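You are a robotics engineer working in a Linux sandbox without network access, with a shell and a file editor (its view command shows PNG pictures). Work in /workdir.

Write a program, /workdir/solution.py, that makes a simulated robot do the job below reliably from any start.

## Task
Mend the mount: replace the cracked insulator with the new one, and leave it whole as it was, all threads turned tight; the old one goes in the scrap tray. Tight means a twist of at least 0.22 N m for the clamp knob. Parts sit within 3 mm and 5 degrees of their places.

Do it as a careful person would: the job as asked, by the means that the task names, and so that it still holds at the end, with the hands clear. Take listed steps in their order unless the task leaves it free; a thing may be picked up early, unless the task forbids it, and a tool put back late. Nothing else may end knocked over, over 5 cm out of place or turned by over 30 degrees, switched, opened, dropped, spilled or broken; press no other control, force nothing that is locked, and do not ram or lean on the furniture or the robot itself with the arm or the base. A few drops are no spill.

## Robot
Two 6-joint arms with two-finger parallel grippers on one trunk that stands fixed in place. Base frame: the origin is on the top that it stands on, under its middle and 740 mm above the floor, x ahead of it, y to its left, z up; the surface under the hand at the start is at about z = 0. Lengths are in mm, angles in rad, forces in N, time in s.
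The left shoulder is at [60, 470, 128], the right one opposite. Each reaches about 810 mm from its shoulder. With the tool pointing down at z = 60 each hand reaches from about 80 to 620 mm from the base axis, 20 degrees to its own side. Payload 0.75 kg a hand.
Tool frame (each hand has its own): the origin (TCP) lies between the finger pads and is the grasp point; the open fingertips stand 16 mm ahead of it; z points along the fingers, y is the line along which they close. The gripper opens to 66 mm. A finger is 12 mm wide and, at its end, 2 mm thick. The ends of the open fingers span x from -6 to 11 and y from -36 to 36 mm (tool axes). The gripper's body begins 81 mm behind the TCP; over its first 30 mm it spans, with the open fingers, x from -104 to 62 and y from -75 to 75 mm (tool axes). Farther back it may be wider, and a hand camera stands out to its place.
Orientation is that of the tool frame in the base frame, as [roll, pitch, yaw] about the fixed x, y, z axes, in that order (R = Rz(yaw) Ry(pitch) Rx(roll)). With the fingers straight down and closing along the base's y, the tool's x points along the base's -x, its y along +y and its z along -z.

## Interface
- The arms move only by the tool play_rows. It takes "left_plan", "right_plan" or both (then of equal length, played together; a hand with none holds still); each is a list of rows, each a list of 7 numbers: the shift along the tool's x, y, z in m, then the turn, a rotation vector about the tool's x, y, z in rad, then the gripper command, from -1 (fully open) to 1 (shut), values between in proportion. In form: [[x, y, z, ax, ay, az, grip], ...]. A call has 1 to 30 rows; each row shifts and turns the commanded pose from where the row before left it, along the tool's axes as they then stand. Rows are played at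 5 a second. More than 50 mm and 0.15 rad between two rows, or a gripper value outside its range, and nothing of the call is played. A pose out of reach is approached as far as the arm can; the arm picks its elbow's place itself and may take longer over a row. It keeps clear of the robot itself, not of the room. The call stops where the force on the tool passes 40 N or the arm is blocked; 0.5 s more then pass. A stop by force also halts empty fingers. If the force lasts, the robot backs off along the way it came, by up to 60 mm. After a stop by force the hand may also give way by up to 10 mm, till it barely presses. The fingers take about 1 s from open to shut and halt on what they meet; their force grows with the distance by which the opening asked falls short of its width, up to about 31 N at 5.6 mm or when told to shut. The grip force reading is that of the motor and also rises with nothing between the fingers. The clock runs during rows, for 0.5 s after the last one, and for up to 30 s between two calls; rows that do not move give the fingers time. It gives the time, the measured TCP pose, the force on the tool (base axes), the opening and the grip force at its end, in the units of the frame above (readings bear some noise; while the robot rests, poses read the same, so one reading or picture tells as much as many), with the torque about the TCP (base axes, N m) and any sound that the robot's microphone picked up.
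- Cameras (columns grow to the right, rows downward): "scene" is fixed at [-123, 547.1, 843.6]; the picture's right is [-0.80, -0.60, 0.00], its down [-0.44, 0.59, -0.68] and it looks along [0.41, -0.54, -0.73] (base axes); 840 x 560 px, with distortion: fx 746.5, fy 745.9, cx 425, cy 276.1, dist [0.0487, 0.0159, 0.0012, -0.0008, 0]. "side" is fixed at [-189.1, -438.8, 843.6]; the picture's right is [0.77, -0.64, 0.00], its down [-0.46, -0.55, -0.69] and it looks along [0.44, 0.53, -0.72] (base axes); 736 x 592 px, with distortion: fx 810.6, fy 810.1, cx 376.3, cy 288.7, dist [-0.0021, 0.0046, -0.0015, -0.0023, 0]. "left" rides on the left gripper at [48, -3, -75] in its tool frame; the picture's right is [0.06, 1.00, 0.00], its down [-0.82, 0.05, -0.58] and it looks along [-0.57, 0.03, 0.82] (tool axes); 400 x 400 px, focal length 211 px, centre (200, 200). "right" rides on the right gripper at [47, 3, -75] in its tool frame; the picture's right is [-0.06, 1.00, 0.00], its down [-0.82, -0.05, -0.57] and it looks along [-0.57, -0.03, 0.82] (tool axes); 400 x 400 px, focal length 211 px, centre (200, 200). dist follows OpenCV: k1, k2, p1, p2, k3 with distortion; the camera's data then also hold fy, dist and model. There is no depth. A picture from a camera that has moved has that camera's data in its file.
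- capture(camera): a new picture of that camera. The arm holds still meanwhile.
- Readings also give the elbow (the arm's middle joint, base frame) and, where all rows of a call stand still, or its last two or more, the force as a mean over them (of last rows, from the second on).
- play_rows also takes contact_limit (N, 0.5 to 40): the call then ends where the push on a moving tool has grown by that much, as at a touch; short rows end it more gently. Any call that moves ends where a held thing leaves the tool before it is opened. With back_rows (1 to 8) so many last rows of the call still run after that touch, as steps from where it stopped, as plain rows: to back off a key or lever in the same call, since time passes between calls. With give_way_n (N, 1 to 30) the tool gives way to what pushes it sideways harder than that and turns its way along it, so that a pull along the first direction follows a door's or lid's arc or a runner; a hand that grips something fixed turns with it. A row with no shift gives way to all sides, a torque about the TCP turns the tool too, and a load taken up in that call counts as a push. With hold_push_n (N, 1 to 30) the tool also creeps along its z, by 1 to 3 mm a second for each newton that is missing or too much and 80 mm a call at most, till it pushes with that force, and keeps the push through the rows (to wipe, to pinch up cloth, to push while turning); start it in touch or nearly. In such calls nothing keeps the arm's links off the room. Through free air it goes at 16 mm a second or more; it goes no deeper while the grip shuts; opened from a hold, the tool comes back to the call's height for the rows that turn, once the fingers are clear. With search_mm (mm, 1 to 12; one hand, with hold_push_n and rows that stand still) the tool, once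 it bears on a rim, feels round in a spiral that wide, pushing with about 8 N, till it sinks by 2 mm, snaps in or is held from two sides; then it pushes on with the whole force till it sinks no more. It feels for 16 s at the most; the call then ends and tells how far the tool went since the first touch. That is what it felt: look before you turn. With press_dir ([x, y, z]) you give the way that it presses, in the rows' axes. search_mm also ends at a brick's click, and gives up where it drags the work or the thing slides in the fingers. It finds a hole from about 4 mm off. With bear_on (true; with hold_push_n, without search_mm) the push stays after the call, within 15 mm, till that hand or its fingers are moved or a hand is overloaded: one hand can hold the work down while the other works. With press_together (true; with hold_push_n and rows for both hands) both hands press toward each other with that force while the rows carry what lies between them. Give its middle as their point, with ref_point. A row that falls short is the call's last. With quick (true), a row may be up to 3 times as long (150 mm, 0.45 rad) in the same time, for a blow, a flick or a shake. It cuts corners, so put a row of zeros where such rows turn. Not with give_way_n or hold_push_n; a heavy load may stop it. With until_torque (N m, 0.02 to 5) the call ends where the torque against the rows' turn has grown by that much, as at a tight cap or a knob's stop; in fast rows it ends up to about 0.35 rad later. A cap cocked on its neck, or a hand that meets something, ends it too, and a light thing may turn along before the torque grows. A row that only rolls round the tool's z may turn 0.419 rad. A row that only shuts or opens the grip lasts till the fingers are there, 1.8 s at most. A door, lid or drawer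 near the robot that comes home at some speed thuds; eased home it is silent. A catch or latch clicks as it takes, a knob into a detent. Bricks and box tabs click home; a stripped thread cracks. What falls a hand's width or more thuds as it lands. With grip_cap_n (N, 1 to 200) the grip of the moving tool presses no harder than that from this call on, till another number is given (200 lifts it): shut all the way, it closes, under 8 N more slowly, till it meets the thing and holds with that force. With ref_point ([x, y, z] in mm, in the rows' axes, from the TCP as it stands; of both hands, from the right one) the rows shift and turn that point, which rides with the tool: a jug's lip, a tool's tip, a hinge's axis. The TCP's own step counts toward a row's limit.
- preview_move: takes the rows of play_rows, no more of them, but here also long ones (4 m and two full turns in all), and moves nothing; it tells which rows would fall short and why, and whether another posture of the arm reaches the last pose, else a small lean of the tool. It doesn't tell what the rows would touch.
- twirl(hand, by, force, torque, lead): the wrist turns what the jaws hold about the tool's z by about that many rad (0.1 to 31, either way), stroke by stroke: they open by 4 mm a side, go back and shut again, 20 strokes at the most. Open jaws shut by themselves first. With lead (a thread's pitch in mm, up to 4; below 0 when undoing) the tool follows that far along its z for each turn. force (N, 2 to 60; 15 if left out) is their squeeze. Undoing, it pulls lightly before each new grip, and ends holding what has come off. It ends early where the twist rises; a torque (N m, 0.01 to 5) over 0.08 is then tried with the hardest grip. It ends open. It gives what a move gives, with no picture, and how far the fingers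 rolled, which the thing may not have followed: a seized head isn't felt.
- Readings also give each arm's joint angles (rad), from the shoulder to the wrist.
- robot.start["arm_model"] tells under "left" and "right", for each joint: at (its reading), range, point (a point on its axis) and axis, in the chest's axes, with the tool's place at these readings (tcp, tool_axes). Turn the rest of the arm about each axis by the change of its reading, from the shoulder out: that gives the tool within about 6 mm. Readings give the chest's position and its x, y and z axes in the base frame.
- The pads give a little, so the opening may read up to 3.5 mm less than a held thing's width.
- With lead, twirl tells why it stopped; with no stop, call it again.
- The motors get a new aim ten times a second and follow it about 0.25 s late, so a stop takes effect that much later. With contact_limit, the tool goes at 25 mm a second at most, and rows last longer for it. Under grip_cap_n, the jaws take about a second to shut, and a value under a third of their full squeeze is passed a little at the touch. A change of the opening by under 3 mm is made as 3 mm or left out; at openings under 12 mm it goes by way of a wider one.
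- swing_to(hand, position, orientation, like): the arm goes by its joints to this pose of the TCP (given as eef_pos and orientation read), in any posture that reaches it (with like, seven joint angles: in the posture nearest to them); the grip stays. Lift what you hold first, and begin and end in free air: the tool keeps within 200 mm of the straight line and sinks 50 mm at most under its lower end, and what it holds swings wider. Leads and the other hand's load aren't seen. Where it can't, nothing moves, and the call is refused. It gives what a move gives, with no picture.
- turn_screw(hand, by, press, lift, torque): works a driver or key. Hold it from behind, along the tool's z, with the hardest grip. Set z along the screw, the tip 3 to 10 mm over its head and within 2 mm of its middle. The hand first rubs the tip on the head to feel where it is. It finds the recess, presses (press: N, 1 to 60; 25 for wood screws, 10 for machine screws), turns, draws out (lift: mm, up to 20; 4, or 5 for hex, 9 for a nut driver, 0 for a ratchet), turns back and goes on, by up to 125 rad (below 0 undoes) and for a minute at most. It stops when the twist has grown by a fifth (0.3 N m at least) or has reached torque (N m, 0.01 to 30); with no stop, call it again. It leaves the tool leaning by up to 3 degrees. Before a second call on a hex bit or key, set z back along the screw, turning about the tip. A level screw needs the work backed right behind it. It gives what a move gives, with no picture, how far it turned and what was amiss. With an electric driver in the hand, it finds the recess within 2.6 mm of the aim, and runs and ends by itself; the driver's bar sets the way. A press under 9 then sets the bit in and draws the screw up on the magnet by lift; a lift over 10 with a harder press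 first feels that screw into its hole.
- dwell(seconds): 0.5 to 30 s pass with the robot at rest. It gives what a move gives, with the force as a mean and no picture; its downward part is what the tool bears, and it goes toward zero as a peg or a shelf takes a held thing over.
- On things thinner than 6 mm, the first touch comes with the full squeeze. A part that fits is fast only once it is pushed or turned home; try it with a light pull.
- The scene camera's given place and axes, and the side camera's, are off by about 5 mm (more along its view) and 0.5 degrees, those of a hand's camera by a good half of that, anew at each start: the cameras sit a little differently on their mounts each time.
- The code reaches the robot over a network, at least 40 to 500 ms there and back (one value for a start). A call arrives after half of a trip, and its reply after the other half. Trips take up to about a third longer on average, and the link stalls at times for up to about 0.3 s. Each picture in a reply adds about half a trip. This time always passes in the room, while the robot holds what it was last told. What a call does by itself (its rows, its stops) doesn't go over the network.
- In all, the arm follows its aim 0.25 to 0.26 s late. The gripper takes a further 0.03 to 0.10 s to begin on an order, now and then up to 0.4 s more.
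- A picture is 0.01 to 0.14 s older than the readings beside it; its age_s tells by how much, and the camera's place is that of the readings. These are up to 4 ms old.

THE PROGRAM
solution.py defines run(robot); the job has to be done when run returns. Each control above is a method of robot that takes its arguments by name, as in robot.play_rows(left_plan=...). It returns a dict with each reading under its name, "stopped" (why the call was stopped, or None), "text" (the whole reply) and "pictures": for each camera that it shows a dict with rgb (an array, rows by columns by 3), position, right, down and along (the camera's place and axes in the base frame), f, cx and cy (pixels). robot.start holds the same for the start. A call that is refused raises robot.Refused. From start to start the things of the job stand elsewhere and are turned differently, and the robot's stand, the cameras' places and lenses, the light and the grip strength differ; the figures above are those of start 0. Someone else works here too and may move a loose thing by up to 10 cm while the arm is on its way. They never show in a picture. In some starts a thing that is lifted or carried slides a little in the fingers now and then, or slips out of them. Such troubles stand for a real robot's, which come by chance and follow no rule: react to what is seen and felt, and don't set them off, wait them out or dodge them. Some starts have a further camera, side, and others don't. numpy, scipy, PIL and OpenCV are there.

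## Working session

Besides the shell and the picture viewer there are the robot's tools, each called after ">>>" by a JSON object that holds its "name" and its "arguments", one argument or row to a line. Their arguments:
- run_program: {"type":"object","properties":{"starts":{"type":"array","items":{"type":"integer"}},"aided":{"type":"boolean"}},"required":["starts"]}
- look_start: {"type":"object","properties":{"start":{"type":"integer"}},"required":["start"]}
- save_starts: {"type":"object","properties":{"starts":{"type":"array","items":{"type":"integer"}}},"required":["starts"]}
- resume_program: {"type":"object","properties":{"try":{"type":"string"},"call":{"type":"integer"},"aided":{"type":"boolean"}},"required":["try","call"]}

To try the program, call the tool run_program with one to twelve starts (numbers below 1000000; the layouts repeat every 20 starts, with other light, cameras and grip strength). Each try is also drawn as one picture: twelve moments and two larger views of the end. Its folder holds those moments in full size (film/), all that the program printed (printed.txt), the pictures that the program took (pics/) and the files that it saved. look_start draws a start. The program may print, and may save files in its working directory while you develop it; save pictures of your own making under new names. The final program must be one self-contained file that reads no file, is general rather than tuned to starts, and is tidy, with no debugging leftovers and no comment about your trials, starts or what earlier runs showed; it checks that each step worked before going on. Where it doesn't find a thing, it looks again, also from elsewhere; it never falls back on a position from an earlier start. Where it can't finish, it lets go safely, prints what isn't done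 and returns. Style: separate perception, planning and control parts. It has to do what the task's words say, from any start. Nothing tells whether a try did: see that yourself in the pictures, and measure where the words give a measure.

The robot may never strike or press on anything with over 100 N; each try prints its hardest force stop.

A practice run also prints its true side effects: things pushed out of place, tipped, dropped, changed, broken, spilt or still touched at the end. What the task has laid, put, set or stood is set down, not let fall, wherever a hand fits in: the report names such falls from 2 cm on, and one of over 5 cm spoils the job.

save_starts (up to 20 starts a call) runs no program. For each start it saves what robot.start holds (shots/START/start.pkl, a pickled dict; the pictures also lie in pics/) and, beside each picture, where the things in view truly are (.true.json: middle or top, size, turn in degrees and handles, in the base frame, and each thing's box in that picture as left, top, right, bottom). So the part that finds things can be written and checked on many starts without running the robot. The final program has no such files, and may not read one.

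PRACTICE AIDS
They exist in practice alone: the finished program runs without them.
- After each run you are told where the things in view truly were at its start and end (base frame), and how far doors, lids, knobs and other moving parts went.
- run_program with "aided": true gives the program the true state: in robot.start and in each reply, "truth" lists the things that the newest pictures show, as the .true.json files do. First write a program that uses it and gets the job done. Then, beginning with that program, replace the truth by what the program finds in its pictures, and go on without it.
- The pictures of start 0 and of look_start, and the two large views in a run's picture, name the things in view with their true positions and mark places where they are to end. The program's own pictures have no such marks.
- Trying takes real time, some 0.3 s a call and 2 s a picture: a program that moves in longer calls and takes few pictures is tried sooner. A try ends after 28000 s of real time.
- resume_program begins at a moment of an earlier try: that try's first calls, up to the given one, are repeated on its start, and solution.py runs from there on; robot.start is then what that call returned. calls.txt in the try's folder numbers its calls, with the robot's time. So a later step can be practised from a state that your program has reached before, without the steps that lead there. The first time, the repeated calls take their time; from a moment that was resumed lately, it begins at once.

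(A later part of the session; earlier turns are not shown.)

```bash
cd /workdir && wc -l src/* dev/tail.py && cat src/0_head.py src/1_shapes.py
```

```text
  178 src/0_head.py
  179 src/1_shapes.py
  373 src/2_perception.py
  162 src/3_observer.py
  147 src/4_planning.py
  185 src/5_control.py
  426 src/6_job.py
  157 dev/tail.py
 1807 total
"""Replace the cracked insulator of the electrode mount.

The mount is a plate with two studs. Each stud bears an insulator, both pass
through the feed bar and the holder, and a knob clamps each of them.

Parts of this file: geometry, shapes, perception, planning, control, the job.
Lengths are in mm and angles in rad. Poses are 4 x 4 matrices in the base frame.
"""
from collections import namedtuple

import cv2
import numpy as np
from scipy import ndimage
from scipy.optimize import least_squares
from scipy.spatial.transform import Rotation


# =============================================================================
# Geometry
# =============================================================================

def rotation(vector):
    return cv2.Rodrigues(np.asarray(vector, float))[0]


def rotation_vector(matrix):
    return Rotation.from_matrix(matrix).as_rotvec()


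def squared_up(axes):
    """The rotation whose columns are nearest to these three axes."""
    u, _, v = np.linalg.svd(np.array(axes, float).T)
    return u @ v


def frame(axes, origin):
    pose = np.eye(4)
    pose[:3, :3], pose[:3, 3] = axes, origin
    return pose


def shift(x, y, z):
    return frame(np.eye(3), (x, y, z))


def turn(x, y, z):
    return frame(rotation((x, y, z)), (0, 0, 0))


def upright(x, y, z, yaw=0.0):
    return frame(rotation((0, 0, yaw)), (x, y, z))


def inverse(pose):
    return frame(pose[:3, :3].T, -pose[:3, :3].T @ pose[:3, 3])


def carry(pose, points):
    return np.asarray(points, float) @ pose[:3, :3].T + pose[:3, 3]


def from_twist(twist):
    return frame(rotation(twist[3:]), twist[:3])


def to_twist(pose):
    return np.r_[pose[:3, 3], rotation_vector(pose[:3, :3])]


def nudged(pose, twist):
    """The pose shifted and turned about its own origin, along the base axes."""
    return frame(rotation(twist[3:]) @ pose[:3, :3], pose[:3, 3] + twist[:3])


def between(start, end, share):
    """The pose at that share of the straight way from start to end."""
    return start @ from_twist(share * to_twist(inverse(start) @ end))


def yaw_of(pose):
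    return np.arctan2(pose[1, 0], pose[0, 0])


def lean_of(pose):
    return np.arccos(np.clip(pose[2, 2], -1, 1))


def wrapped(angle, period=2 * np.pi):
    return (angle + period / 2) % period - period / 2


def apart(first, second):
    """Level distance between two poses."""
    return np.linalg.norm(first[:2, 3] - second[:2, 3])


def unit(vectors):
    return vectors / (np.linalg.norm(vectors, axis=-1, keepdims=True) + 1e-12)


def spread(*deviations):
    """A covariance matrix with these standard deviations."""
    return np.diag(np.square(np.hstack(deviations).astype(float)))


FINGERS_DOWN = turn(0, np.pi, 0)


def hand_down(x, y, z, yaw):
    return upright(x, y, z, yaw) @ FINGERS_DOWN


def hand_yaw(pose):
    """The yaw of a hand whose fingers close along a level line, however it is pitched."""
    return np.arctan2(-pose[0, 1], pose[1, 1])


def raised(pose, by):
    return shift(0, 0, by) @ pose


def at_height(pose, z):
    return raised(pose, z - pose[2, 3])


class Chain:
    """The joints of one arm, as the robot's own model has them."""

    REACH, NEAREST, MOST_SPIN = 585.0, 190.0, 2.85

    def __init__(self, model, chest):
        moving = [number for number, (low, high) in enumerate(model["range"]) if high > low]
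        self.rest = np.array(model["at"])[moving]
        self.pivots = np.array(model["point"])[moving] + chest
        self.axes = unit(np.array(model["axis"])[moving])
        self.tool = frame(squared_up(model["tool_axes"]), np.array(model["tcp"]) + chest)
        self.shoulder = self.pivots[1]
        self.hand_length = np.linalg.norm(self.tool[:3, 3] - self.pivots[4])

    def forward(self, joints):
        """The tool's pose, and how it moves with each joint."""
        pose, axes, pivots = np.eye(4), [], []
        for axis, pivot, angle in zip(self.axes, self.pivots, joints - self.rest):
            axes.append(pose[:3, :3] @ axis)
            pivots.append(carry(pose, pivot))
            turned = rotation(axis * angle)
            pose = pose @ frame(turned, pivot - turned @ pivot)
        pose = pose @ self.tool
        return pose, np.c_[np.cross(axes, pose[:3, 3] - pivots), axes].T

    def solve(self, goal):
        """The joint angles for a pose, with the elbow up and the wrist not flipped."""
        joints = self.rest.copy()
        joints[0] = self.bearing(goal[:3, 3]) * np.sign(self.axes[0, 2])
        joints[5] = -self.spin(goal[:3, 3], hand_yaw(goal)) * np.sign(self.axes[5] @ self.tool[:3, 2])
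        for _ in range(40):
            pose, slopes = self.forward(joints)
            miss = np.r_[goal[:3, 3] - pose[:3, 3], rotation_vector(goal[:3, :3] @ pose[:3, :3].T)]
            step = np.linalg.lstsq(slopes, miss, rcond=None)[0]
            joints += step / max(1, abs(step).max() / 0.3)
            if abs(step).max() < 1e-4:
                break
        return joints

    def bearing(self, points):
        return np.arctan2(points[..., 1] - self.shoulder[1], points[..., 0] - self.shoulder[0])

    def spin(self, points, yaw):
        """How far the last joint has to roll for a hand at these points to have this yaw."""
        return wrapped(yaw - self.bearing(points))

    def slack(self, points, fingers=(0, 0, -1)):
        """How far within the arm's reach these places of the TCP are; below 0 they are out of it."""
        wrist = points - self.hand_length * np.asarray(fingers) - self.shoulder
        return np.minimum(self.REACH - np.linalg.norm(wrist, axis=-1),
                          np.linalg.norm(wrist[..., :2], axis=-1) - self.NEAREST)


# =============================================================================
# Shapes: what the things look like, each with its origin under its middle
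# =============================================================================

# Colour of each stuff beside the bench: red over green, green over blue, brightness.
TINTS = {
    "bench": (0.0, 0.0, 0.0), "blue": (-0.10, -0.22, -0.09), "label": (0.0, 0.0, 0.04),
    "bolt": (-0.02, -0.07, -0.18), "brass": (0.0, 0.10, -0.04), "copper": (0.22, 0.11, -0.05),
    "red": (0.35, 0.0, -0.15), "black": (0.0, 0.0, -0.22), "metal": (0.0, 0.0, 0.02),
    "yellow": (0.10, 0.32, -0.02), "shade": (0.0, 0.0, -0.28), "glaze": (0.0, 0.0, 0.0),
}
STUFFS = list(TINTS)
GLAZE = STUFFS.index("glaze")   # mirrors the lamps, so it may have any tint
TINT_TABLE = np.array(list(TINTS.values()))


def circle_span(origin, rays, centre, radius):
    """Where rays enter and leave an upright, endless cylinder."""
    offset = origin[:2] - centre
    a = (rays[:, :2] ** 2).sum(1) + 1e-12
    b = rays[:, :2] @ offset
    square = b * b - a * (offset @ offset - radius ** 2)
    root = np.sqrt(np.maximum(square, 0))
    return np.where(square > 0, (-b - root) / a, np.inf), (-b + root) / a


def slab_span(origin, rays, low, high):
    """Where rays enter and leave the space between two values of one coordinate."""
    rays = np.where(abs(rays) < 1e-9, 1e-9, rays)
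    first, second = (low - origin) / rays, (high - origin) / rays
    return np.minimum(first, second), np.maximum(first, second)


def ring(centre, radius, z, step):
    count = max(10, int(2 * np.pi * radius / step))
    angles = np.arange(count) * 2 * np.pi / count
    cos, sin, zero = np.cos(angles), np.sin(angles), np.zeros(count)
    return np.c_[centre[0] + radius * cos, centre[1] + radius * sin, zero + z], np.c_[-sin, cos, zero]


def line(start, end, step):
    start, end = np.asarray(start, float), np.asarray(end, float)
    count = max(1, int(np.linalg.norm(end - start) / step))
    shares = (np.arange(count)[:, None] + 0.5) / count
    return start + shares * (end - start), np.tile(unit(end - start), (count, 1))


class Prism:
    """An upright solid with holes through it. Only a crisp one has edges to measure."""

    def __init__(self, stuff, low, high, at=(0, 0), holes=(), crisp=True, ends=None):
        self.stuff, self.ends, self.low, self.high = STUFFS.index(stuff), STUFFS.index(ends or stuff), low, high
        self.at, self.holes, self.crisp = np.array(at, float), holes, crisp

    def hit(self, origin, rays):
        """How far along each ray it is met, and the stuff seen there."""
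        side_in, side_out = self.span(origin, rays)
        cap_in, cap_out = slab_span(origin[2], rays[:, 2], self.low, self.high)
        enter, leave = np.maximum(side_in, cap_in), np.minimum(side_out, cap_out)
        depth = np.where((enter < leave) & (enter > 0), enter, np.inf)
        stuff = np.where(cap_in > side_in, self.ends, self.stuff)
        for centre in self.holes:
            hole_in, hole_out = circle_span(origin, rays, np.array(centre), HOLE_RADIUS)
            inside = (hole_in < depth) & (depth < hole_out)
            depth = np.where(inside, np.where(hole_out < leave, hole_out, np.inf), depth)
            stuff[inside] = STUFFS.index("shade")
        return depth, stuff

    def edges(self, eye, step):
        """Points and tangents of the lines that may show as edges from the eye."""
        face = self.high if eye[2] > self.high else self.low
        rims = [ring(centre, HOLE_RADIUS, face, step / 2) for centre in self.holes]
        return rims + self.outline(eye, step)


class Block(Prism):
    def __init__(self, stuff, size, low, high, **more):
        super().__init__(stuff, low, high, **more)
        self.half = np.array(size) / 2

    def span(self, origin, rays):
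        enter, leave = slab_span(origin[:2], rays[:, :2], self.at - self.half, self.at + self.half)
        return enter.max(1), leave.min(1)

    def outline(self, eye, step):
        corners = self.at + self.half * np.array([(-1, -1), (1, -1), (1, 1), (-1, 1)])
        levels = (self.low, self.high) if self.high - self.low > 1 else (self.high,)
        lines = [line((*corners[k - 1], z), (*corners[k], z), step) for k in range(4) for z in levels]
        return lines + [line((*corner, self.low), (*corner, self.high), step) for corner in corners]


class Post(Prism):
    def __init__(self, stuff, radius, low, high, **more):
        super().__init__(stuff, low, high, **more)
        self.radius = radius

    def span(self, origin, rays):
        return circle_span(origin, rays, self.at, self.radius)

    def outline(self, eye, step):
        levels = (self.low, self.high) if self.high - self.low > 1 else (self.high,)
        lines = [ring(self.at, self.radius, z, min(step, self.radius / 3)) for z in levels]
        offset = eye[:2] - self.at
        if np.linalg.norm(offset) > 1.2 * self.radius and self.high - self.low > step:
            for side in (-1, 1):
                angle = np.arctan2(offset[1], offset[0]) + side * np.arccos(self.radius / np.linalg.norm(offset))
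                foot = self.at + self.radius * np.array([np.cos(angle), np.sin(angle)])
                lines.append(line((*foot, self.low), (*foot, self.high), step))
        return lines


HOLE_RADIUS = 5.9
STUD_PLACES = (-55.0, 55.0)
PLATE_TOP, BAR_SEAT, HOLDER_SEAT, KNOB_SEAT, STUD_TOP = 15.0, 60.0, 68.0, 82.0, 90.5
TRAY_FLOOR = 4.0

# size: across, along, height; grip_z: height of the TCP over the foot when it is held.
Shape = namedtuple("Shape", "solids size grip_z round")
BAR_HOLES = [(0, y) for y in STUD_PLACES]


def insulator(stuff):
    return Shape([Post(stuff, 20.3, 0, 45, holes=[(0, 0)], ends="glaze")], (41, 41, 45), 43.0, True)


PLATE = Shape(
    [Block("blue", (100, 220), 0, PLATE_TOP), Block("label", (13, 61), PLATE_TOP, 15.2, at=(-40, 0))]
    + [Post("bolt", 3.7, PLATE_TOP, 15.4, at=(x, y)) for x in (-38, 38) for y in (-98, 98)]
    + [Post("brass", 5.0, PLATE_TOP, STUD_TOP - 0.7, at=(0, y)) for y in STUD_PLACES],
    (100, 220, PLATE_TOP), None, False)
SOUND_INSULATOR, CRACKED_INSULATOR = insulator("red"), insulator("black")
BAR = Shape([Block("copper", (30, 170), 0, 8, holes=BAR_HOLES)], (30, 170, 8), 17.5, False)
HOLDER = Shape(
    [Block("metal", (42, 150), 0, 14, holes=BAR_HOLES)]
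    + [Block("metal", (5, 40), 14, 22, at=(x, 0), crisp=False) for x in (-18.5, 18.5)],
    (42, 150, 22), 18.5, False)
KNOB = Shape([Post("black", 17.7, 10, 24), Post("black", 10.0, 0, 10, crisp=False)], (36, 36, 24), 22.0, True)
TRAY = Shape(
    [Block("yellow", (117, 147), 0, TRAY_FLOOR)]
    + [Block("yellow", (5, 147), 0, 34.5, at=(x, 0)) for x in (-56, 56)]
    + [Block("yellow", (117, 5), 0, 34.5, at=(0, y)) for y in (-71, 71)],
    (120, 150, 35), None, False)


class Thing:
    """A thing on the bench, and where it is believed to be."""

    def __init__(self, name, shape, pose=None):
        self.name, self.shape, self.pose = name, shape, np.eye(4) if pose is None else pose
        self.seat = None       # its pose on the mount, if it is a part of it
        self.mounted = False   # it is on the studs
        self.lost = False      # it is no longer at its pose

    def at(self, pose):
        return Thing(self.name, self.shape, pose)

    def middle(self):
        return carry(self.pose, (0, 0, self.shape.size[2] / 2))


def first_hit(things, eye, rays):
    """For each ray: how far it gets, the stuff that it meets and the number of the thing (-1: none)."""
    depth = np.full(len(rays), np.inf)
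    stuff, owner = np.zeros(len(rays), int), np.full(len(rays), -1)
    for number, thing in enumerate(things):
        local_eye, local_rays = carry(inverse(thing.pose), eye), rays @ thing.pose[:3, :3]
        for solid in thing.shape.solids:
            met, seen = solid.hit(local_eye, local_rays)
            nearer = met < depth
            depth[nearer], stuff[nearer], owner[nearer] = met[nearer], seen[nearer], number
    return depth, stuff, owner


def finger_outline(side, width):
    """Corners of a finger in the tool frame, as its camera sees it: back, tip, tip, root."""
    corners = np.array([(13.7, 14.9, -14), (7.4, 2.7, 16), (7.4, 0, 16), (-2.1, 0, 16), (-14.5, 2.9, -24)])
    return (corners + (0, width / 2, 0)) * (1, side, 1)
```

```bash
cd /workdir && cat src/2_perception.py
```

```text
# =============================================================================
# Perception
# =============================================================================

EDGE_NOISE = 0.8      # px; allows for errors that the points of one edge have in common
EDGE_SPACING = 3.5    # px between the points that are measured
WIDE, NEAR, CLOSE = (12, 9, 6, 4, 2.5, 2), (7, 4.5, 3, 2), (4, 2.5, 2)   # px searched, pass by pass

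Edges = namedtuple("Edges", "points pixels normals expected")
Fit = namedtuple("Fit", "pose twist information support count")
Sighting = namedtuple("Sighting", "pose score")


def nearest(image, pixels):
    column = np.clip(np.round(pixels[..., 0]), 0, image.shape[1] - 1).astype(int)
    row = np.clip(np.round(pixels[..., 1]), 0, image.shape[0] - 1).astype(int)
    return image[row, column]


def sample(image, pixels):
    pixels = pixels.astype(np.float32)
    return cv2.remap(image, pixels[..., 0], pixels[..., 1], cv2.INTER_LINEAR, borderMode=cv2.BORDER_REPLICATE)


class View:
    """A picture with its camera. Its pose starts as the one that was reported."""

    def __init__(self, picture):
        self.colour = cv2.GaussianBlur(picture["rgb"].astype(np.float32), (0, 0), 0.6)
        self.focal = np.array([picture["f"], picture.get("fy", picture["f"])])
        self.centre = np.array([picture["cx"], picture["cy"]]) - 0.5
        self.distortion = picture.get("dist")
        self.pose = frame(squared_up([picture["right"], picture["down"], picture["along"]]), picture["position"])
        self.open = np.zeros(self.colour.shape[:2], np.uint8)
        self.open[3:-3, 3:-3] = 1
        self.tint = self._tints()
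        self.shows_mount = self.shows_load = False

    def _tints(self):
        """The picture in the terms of TINTS, with the camera's colour cast taken out."""
        pixels = self.colour[::4, ::4].reshape(-1, 3)
        grey = pixels[(pixels.min(1) > 0.65 * pixels.max(1)) & (pixels.sum(1) > np.median(pixels.sum(1)))]
        white = np.median(grey, axis=0) if len(grey) > 50 else np.full(3, 150.0)
        red, green, blue = np.moveaxis(self.colour * (160 / white), -1, 0)
        total = red + green + blue + 30
        return np.dstack([(red - green) / total, (green - blue) / total, 0.2 * np.log(total / 510)]).astype(np.float32)

    @property
    def eye(self):
        return self.pose[:3, 3]

    def project(self, points, pose=None):
        local = carry(inverse(self.pose if pose is None else pose), points)
        depth = np.maximum(local[..., 2], 1e-3)
        x, y = np.clip(local[..., 0] / depth, -4, 4), np.clip(local[..., 1] / depth, -4, 4)
        if self.distortion is not None:
            k1, k2, p1, p2, k3 = self.distortion
            r2 = np.minimum(x * x + y * y, 1.5)
            gain = 1 + k1 * r2 + k2 * r2 ** 2 + k3 * r2 ** 3
            x, y = (x * gain + 2 * p1 * x * y + p2 * (r2 + 2 * x * x),
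                    y * gain + 2 * p2 * x * y + p1 * (r2 + 2 * y * y))
        return np.stack([x, y], -1) * self.focal + self.centre

    def shows(self, pixels):
        """Whether these pixels lie in the picture and clear of the fingers."""
        return nearest(self.open, pixels) > 0

    def hide_fingers(self, camera_on_hand, width):
        rows, columns = self.open.shape
        fingers = np.zeros_like(self.open)
        for side, border in ((-1, -50), (1, columns + 50)):
            back, *tip, root = self.project(finger_outline(side, width), camera_on_hand)
            bottom = tip[-1] + (root - tip[-1]) * (rows - tip[-1][1]) / (root[1] - tip[-1][1]) - (side * 25, 0)
            corners = [(border, back[1] - 12), back, *tip, root, bottom, (border, rows)]
            cv2.fillPoly(fingers, [np.round(corners).astype(np.int32)], 1)
        self.open[cv2.dilate(fingers, np.ones((7, 7), np.uint8)) > 0] = 0

    def sharpen(self, pixels, normals):
        """Move edge points to where the colour is half way between its two sides."""
        steps = np.arange(-2.5, 2.51, 0.25)
        colours = sample(self.colour, pixels[:, None] + steps[:, None] * normals[:, None])
        after = colours[:, -2:].mean(1, keepdims=True)
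        contrast = colours[:, :2].mean(1, keepdims=True) - after
        share = ((colours - after) * contrast).sum(-1) / ((contrast ** 2).sum(-1) + 1)
        share = np.clip(share, -0.1, 1.1)
        return pixels + ((share[:, 1:] + share[:, :-1]).sum(1) / 8 - 2.5)[:, None] * normals


def predict_edges(view, thing, others):
    """Points on the thing's edges that the view should show, with normals and the change of tint across them."""
    local_eye = carry(inverse(thing.pose), view.eye)
    step = EDGE_SPACING * np.linalg.norm(thing.middle() - view.eye) / view.focal[0]
    lines = [edge for solid in thing.shape.solids if solid.crisp for edge in solid.edges(local_eye, step)]
    points, tangents = (np.vstack(part) for part in zip(*lines))
    rays = carry(thing.pose, points) - view.eye
    distance = np.linalg.norm(rays, axis=1)
    across = unit(np.cross(rays, tangents @ thing.pose[:3, :3].T)) * (distance / view.focal[0])[:, None]
    probes = np.vstack([rays + offset * across for offset in (-2.5, -0.02, 0.02, 2.5)])
    depth, stuff, owner = (part.reshape(4, -1) for part in first_hit([thing, *others], view.eye, probes))
    in_front = (depth - 1) * distance
    pixels = view.project(view.eye + rays)
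    normals = unit(view.project(view.eye + rays + across) - pixels)
    along = unit(view.project(view.eye + rays + 0.1 * tangents @ thing.pose[:3, :3].T) - pixels)
    normals = unit(normals - along * (normals * along).sum(1, keepdims=True))
    shown = ((stuff[1] != stuff[2]) & (stuff[0] == stuff[1]) & (stuff[2] == stuff[3])
             & (in_front[1:3] > -3).all(0) & ((owner == 0) | (in_front > -8)).all(0) & view.shows(pixels))
    change = (TINT_TABLE[stuff[2]] - TINT_TABLE[stuff[1]]) * (stuff[1:3] != GLAZE).all(0)[:, None]
    return points[shown], pixels[shown], normals[shown], change[shown]


def edge_strength(difference, change):
    """How much a difference of tints looks like the expected change. If none is expected, any will do."""
    faint = np.linalg.norm(change, axis=-1) < 0.05
    return np.where(faint, np.linalg.norm(difference * (0.5, 0.5, 2), axis=-1), (difference * unit(change)).sum(-1))


def measure_edges(view, thing, others, reach):
    """Look for each predicted edge point within reach pixels across its edge."""
    points, pixels, normals, change = predict_edges(view, thing, others)
    if not len(points):
        return Edges(points, pixels, normals, 0)
    steps = np.arange(-reach - 1, reach + 1.01, 0.5)
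    probes = pixels[:, None] + steps[:, None] * normals[:, None]
    tints = sample(view.tint, probes)
    strength = edge_strength(tints[:, 4:] - tints[:, :-4], change[:, None]) * view.shows(probes[:, 2:-2])
    best = (strength * (1 - 0.4 * (steps[2:-2] / reach) ** 2)).argmax(1)
    every = np.arange(len(points))
    found = strength[every, best] > np.maximum(0.018, 0.12 * np.linalg.norm(change, axis=1))
    pixels = view.sharpen(probes[every, best + 2], normals)
    return Edges(points[found], pixels[found], normals[found], len(points))


def fit_pose(view, thing, covariance, others=(), riders=(), reaches=NEAR, start=None):
    """Lay a thing's edges onto the picture.

    The covariance tells how far the thing may be from its believed pose, in its own axes.
    Others and riders only hide edges or lie behind them; riders move with the thing.
    """
    prior = np.linalg.inv(covariance)
    twist = np.zeros(6) if start is None else to_twist(inverse(thing.pose) @ start)
    nudges = np.diag([1e-2] * 3 + [1e-4] * 3)
    for reach in reaches:
        pose = thing.pose @ from_twist(twist)
        around = [*others, *(rider.at(pose @ inverse(thing.pose) @ rider.pose) for rider in riders)]
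        edges = measure_edges(view, thing.at(pose), around, reach)
        if len(edges.points) < 6:
            return Fit(thing.pose, np.zeros(6), np.zeros((6, 6)), 0.0, 0)

        def misses(trial):
            pixels = view.project(carry(thing.pose @ from_twist(trial), edges.points))
            return ((pixels - edges.pixels) * edges.normals).sum(1)

        for _ in range(4):
            miss = misses(twist)
            slopes = np.array([(misses(twist + nudge) - miss) / nudge.sum() for nudge in nudges]).T
            weights = 1 / (1 + (miss / (0.3 * reach)) ** 2) / max(EDGE_NOISE, 0.3 * reach) ** 2
            information = slopes.T @ (slopes * weights[:, None])
            twist = twist - np.linalg.solve(information + prior, slopes.T @ (weights * miss) + prior @ twist)
    count = int((abs(misses(twist)) < 1.5).sum())
    return Fit(thing.pose @ from_twist(twist), twist, information, count / edges.expected, count)


def find_camera_on_hand(view, reported, width):
    """Where the camera truly sits in the tool frame, from the outline of the open fingers.

    Gives the pose and its covariance, or None if the fingers do not stand out from what lies behind them.
    """
    points, tangents, insides = [], [], []
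    for side in (-1, 1):
        back, outer, near, far, root = finger_outline(side, width)
        for start, end, first, last in ((outer, back, 0.1, 0.8), (near, far, 0.2, 0.8), (far, root, 0.08, 0.9)):
            points.append(start + np.linspace(first, last, 10)[:, None] * (end - start))
            tangents.append(np.tile(unit(end - start), (10, 1)))
            insides.append(np.tile((3, side * (width / 2 + 2), 0), (10, 1)))
    points, tangents, insides = np.vstack(points), np.vstack(tangents), np.vstack(insides)
    pixels = view.project(points, reported)
    normals = unit(view.project(points + tangents, reported) - pixels)[:, ::-1] * (1, -1)
    normals *= np.sign(((pixels - view.project(insides, reported)) * normals).sum(1))[:, None]
    brightness = view.tint[..., 2].copy()
    shifts = np.mgrid[-22:23, -22:23].reshape(2, -1).T
    for finger in (slice(0, 30), slice(30, 60)):
        tried = pixels[finger] + shifts[:, None]
        rise = sample(brightness, tried + 2 * normals[finger]) - sample(brightness, tried - 2 * normals[finger])
        pixels[finger] += shifts[np.minimum(rise, 0.15).sum(1).argmax()]
    steps = np.arange(-6, 6.01, 0.5)
    profile = sample(brightness, pixels[:, None] + steps[:, None] * normals[:, None])
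    pixels = view.sharpen(pixels + steps[2:-2][(profile[:, 4:] - profile[:, :-4]).argmax(1), None] * normals, normals)
    leeway = np.array([2.0, 2.0, 4.0, 0.005, 0.005, 0.005])

    def misses(scaled):
        found = view.project(points, reported @ from_twist(scaled * leeway))
        return np.r_[((found - pixels) * normals).sum(1) / EDGE_NOISE, scaled]

    result = least_squares(misses, np.zeros(6), loss="soft_l1")
    if (abs(result.fun[:60]) < 1).reshape(6, 10).mean(1).min() < 0.6:
        return None
    covariance = np.linalg.inv(result.jac.T @ result.jac) * np.outer(leeway, leeway)
    return reported @ from_twist(result.x * leeway), covariance


def resembles(tints, stuff):
    """Whether each tint could be that of the stuff, in any light."""
    expected = TINT_TABLE[stuff]
    full, chroma = np.linalg.norm(expected[..., :2], axis=-1), np.linalg.norm(tints[..., :2], axis=-1)
    along = (tints[..., :2] * unit(expected[..., :2])).sum(-1)
    coloured = (along > 0.3 * full) & (along > 0.85 * chroma)
    dark = expected[..., 2] < -0.1
    grey = (chroma < np.where(dark, 0.15, 0.1)) & ((tints[..., 2] < -0.1) == dark)
    return np.where(full > 0.15, coloured, grey)


def colour_match(view, thing, others):
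    """The share of a thing's visible surface that has its colour. A glare on its glaze is left out."""
    grid = np.mgrid[-0.4:0.41:0.1, -0.4:0.41:0.1, 0.2:0.81:0.3].reshape(3, -1).T
    points = carry(thing.pose, grid * thing.shape.size)
    _, stuff, owner = first_hit([thing, *others], view.eye, points - view.eye)
    pixels = view.project(points)
    alike = resembles(nearest(view.tint, pixels), np.where(stuff == GLAZE, thing.shape.solids[0].stuff, stuff))
    seen = (owner == 0) & (alike | (stuff != GLAZE)) & view.shows(pixels)
    return ((alike & seen).sum() + 1) / (seen.sum() + 1)


def search(view, thing, others, centre, radius, yaws, count=4):
    """The poses near a level place at which a thing's edges best match the picture, best first."""
    spacing = max(2.0, 2.5 * np.linalg.norm(np.r_[centre, 0] - view.eye) / view.focal[0])
    offsets = np.arange(-radius, radius + 0.1, spacing)
    places = centre + np.stack(np.meshgrid(offsets, offsets), -1).reshape(-1, 2)
    places = places[np.linalg.norm(places - centre, axis=1) <= radius]
    level = thing.pose[:3, 3] * (0, 0, 1)
    middles = np.c_[places, np.full(len(places), thing.middle()[2])]
    pixels = view.project(middles)
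    coloured = resembles(view.tint, thing.shape.solids[0].stuff) & (view.open > 0)
    gaps = nearest(cv2.distanceTransform((~coloured).astype(np.uint8), cv2.DIST_L2, 3), pixels)
    half_width = 0.5 * thing.shape.size[0] * view.focal[0] / np.linalg.norm(middles - view.eye, axis=1)
    taken = [np.linalg.norm(middles - other.middle(), axis=1) < 32 for other in others if other.shape.round]
    places = places[view.shows(pixels) & (gaps < half_width) & ~np.any(taken, axis=0)]
    if not len(places):
        return []
    tint = cv2.GaussianBlur(view.tint, (0, 0), 1.0)
    patches = np.unique(np.round((places - centre) / 50), axis=0, return_inverse=True)[1].ravel()
    found = []
    for yaw in yaws:
        axes = rotation((0, 0, yaw)) @ thing.pose[:3, :3]
        for patch in range(patches.max() + 1):
            here = places[patches == patch]
            sample_place = here[np.linalg.norm(here - here.mean(0), axis=1).argmin()]
            trial = thing.at(frame(axes, np.r_[sample_place, 0] + level))
            points, _, normals, change = predict_edges(view, trial, others)
            if len(points) < 12:
                continue
            some = np.linspace(0, len(points) - 1, min(len(points), 60)).astype(int)
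            pixels = view.project(points[some] @ axes.T + level + np.c_[here, np.zeros(len(here))][:, None])
            difference = sample(tint, pixels + 2 * normals[some]) - sample(tint, pixels - 2 * normals[some])
            full = np.maximum(0.04, 0.5 * np.linalg.norm(change[some], axis=1))
            scores = (np.clip(edge_strength(difference, change[some]) / full, -0.5, 1) * view.shows(pixels)).sum(1)
            found.append((scores.max() / (len(some) + 8), frame(axes, np.r_[here[scores.argmax()], 0] + level)))
    poses = []
    for _, pose in sorted(found, key=lambda entry: -entry[0]):
        if len(poses) < count and all(apart(pose, other) > 15 for other in poses):
            poses.append(pose)
    return poses


def judge(view, thing, fit, others):
    """From 0 to 1, how surely the picture shows the thing at its fitted pose."""
    return fit.support * min(1, fit.count / 25) * min(1, 2 * colour_match(view, thing.at(fit.pose), others))


def recognise(view, thing, others, centre, radius, yaws, covariance):
    """The likeliest pose of a thing within the radius of a level place, and how sure that is."""
    best = Sighting(thing.pose, 0.0)
    for pose in search(view, thing, others, centre, radius, yaws):
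        fit = fit_pose(view, thing.at(pose), covariance, others)
        best = max(best, Sighting(fit.pose, judge(view, thing, fit, others)), key=lambda sighting: sighting.score)
    return best


def triangulate(first, second):
    """Points of the room that two pictures of a hand camera both show as corners."""
    greys = [view.colour.mean(2) for view in (first, second)]
    inner = cv2.erode(first.open, np.ones((11, 11), np.uint8))
    corners = cv2.goodFeaturesToTrack(greys[0], 500, 0.01, 6, mask=inner)
    if corners is None:
        return np.zeros((0, 3))
    patch = np.mgrid[-5:6, -5:6].reshape(2, -1).T
    depths = 1 / np.linspace(1 / 900, 1 / 120, 200)
    points = []
    for pixels in corners + patch:
        rays = np.c_[(pixels - first.centre) / first.focal, np.ones(len(patch))]
        tried = carry(first.pose, depths[:, None, None] * rays)
        seen = second.project(tried)
        own, other = sample(greys[0], pixels[None]), sample(greys[1], seen)
        likeness = unit(other - other.mean(1, keepdims=True)) @ unit(own - own.mean())[0] * second.shows(seen).all(1)
        best = likeness.argmax()
        rivals = likeness[abs(np.arange(len(depths)) - best) > 8]
        if likeness[best] > max(0.85, rivals.max() + 0.1) and 0 < best < len(depths) - 1:
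            points.append(tried[best].mean(0))
    points = np.reshape(points, (-1, 3))
    return points[(np.linalg.norm(points[:, None] - points, axis=-1) < 45).sum(1) >= 4]


class HandEye:
    """Where a hand and its camera truly are for given joint readings.

    A Kalman filter learns the errors from pictures of the mount, which is fixed. They are: the arm's stand,
    the zeros of its joints, a sag that changes as it moves, and the camera's seat on the hand.
    """

    STAND, ZEROS, SAG, CAMERA = (slice(start, start + 6) for start in (0, 6, 12, 18))
    SAG_SPREAD = spread([1.2] * 3, [0.005] * 3)
    PICTURE_SPREAD = spread([0.15] * 3, [0.0015] * 3)

    def __init__(self, chain, reported_camera):
        self.chain, self.reported_camera = chain, reported_camera
        self.errors = np.zeros(24)
        self.covariance = spread([8, 8, 1.5, 0.003, 0.003, 0.015], [0.012, 0.012, 0.017, 0.035, 0.035, 0.07],
                                 np.zeros(6), [2, 2, 4], [0.005] * 3)
        self.covariance[self.SAG, self.SAG] = self.SAG_SPREAD
        self.knows_fingers = self.knows_mount = False

    def _stand(self, errors):
        return shift(*self.chain.shoulder) @ from_twist(errors[self.STAND]) @ shift(*-self.chain.shoulder)

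    def tool(self, joints, errors=None):
        errors = self.errors if errors is None else errors
        return nudged(self._stand(errors) @ self.chain.forward(joints + errors[self.ZEROS])[0], errors[self.SAG])

    def camera_on_hand(self, errors=None):
        return self.reported_camera @ from_twist((self.errors if errors is None else errors)[self.CAMERA])

    def camera(self, joints, errors=None):
        return self.tool(joints, errors) @ self.camera_on_hand(errors)

    def joints_for(self, goal):
        unsagged = nudged(goal, -self.errors[self.SAG])
        return self.chain.solve(inverse(self._stand(self.errors)) @ unsagged) - self.errors[self.ZEROS]

    def moved(self, distance):
        kept = np.exp(-distance / 800)
        self.errors[self.SAG] *= kept
        self.covariance[self.SAG] *= kept
        self.covariance[:, self.SAG] *= kept
        self.covariance[self.SAG, self.SAG] += (1 - kept ** 2) * self.SAG_SPREAD

    def learn_fingers(self, view, width):
        found = find_camera_on_hand(view, self.reported_camera, width)
        if found:
            slopes = np.eye(24)[self.CAMERA]
            gain = self.covariance @ slopes.T @ np.linalg.inv(slopes @ self.covariance @ slopes.T + found[1])
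            self.errors += gain @ (to_twist(inverse(self.reported_camera) @ found[0]) - slopes @ self.errors)
            self.covariance -= gain @ slopes @ self.covariance
            self.knows_fingers = True

    def _slopes(self, joints, pose):
        """How each error would seem to move a thing at this pose, in the thing's axes."""
        believed = inverse(pose) @ self.camera(joints)
        return np.array([to_twist(believed @ inverse(self.camera(joints, self.errors + nudge)) @ pose) / 1e-4
                         for nudge in 1e-4 * np.eye(24)]).T

    def leeway(self, joints, pose):
        """The covariance of where a thing at this pose may seem to be."""
        slopes = self._slopes(joints, pose)
        return slopes @ self.covariance @ slopes.T + self.PICTURE_SPREAD

    def learn(self, joints, pose, fit):
        """Take in the fit of a fixed thing that was made with its leeway."""
        link, leeway = self.covariance @ self._slopes(joints, pose).T, self.leeway(joints, pose)
        self.errors += link @ np.linalg.solve(leeway, fit.twist)
        self.covariance -= link @ fit.information @ np.linalg.solve(np.eye(6) + leeway @ fit.information, link.T)
        self.covariance = (self.covariance + self.covariance.T) / 2
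        self.knows_mount = True
```

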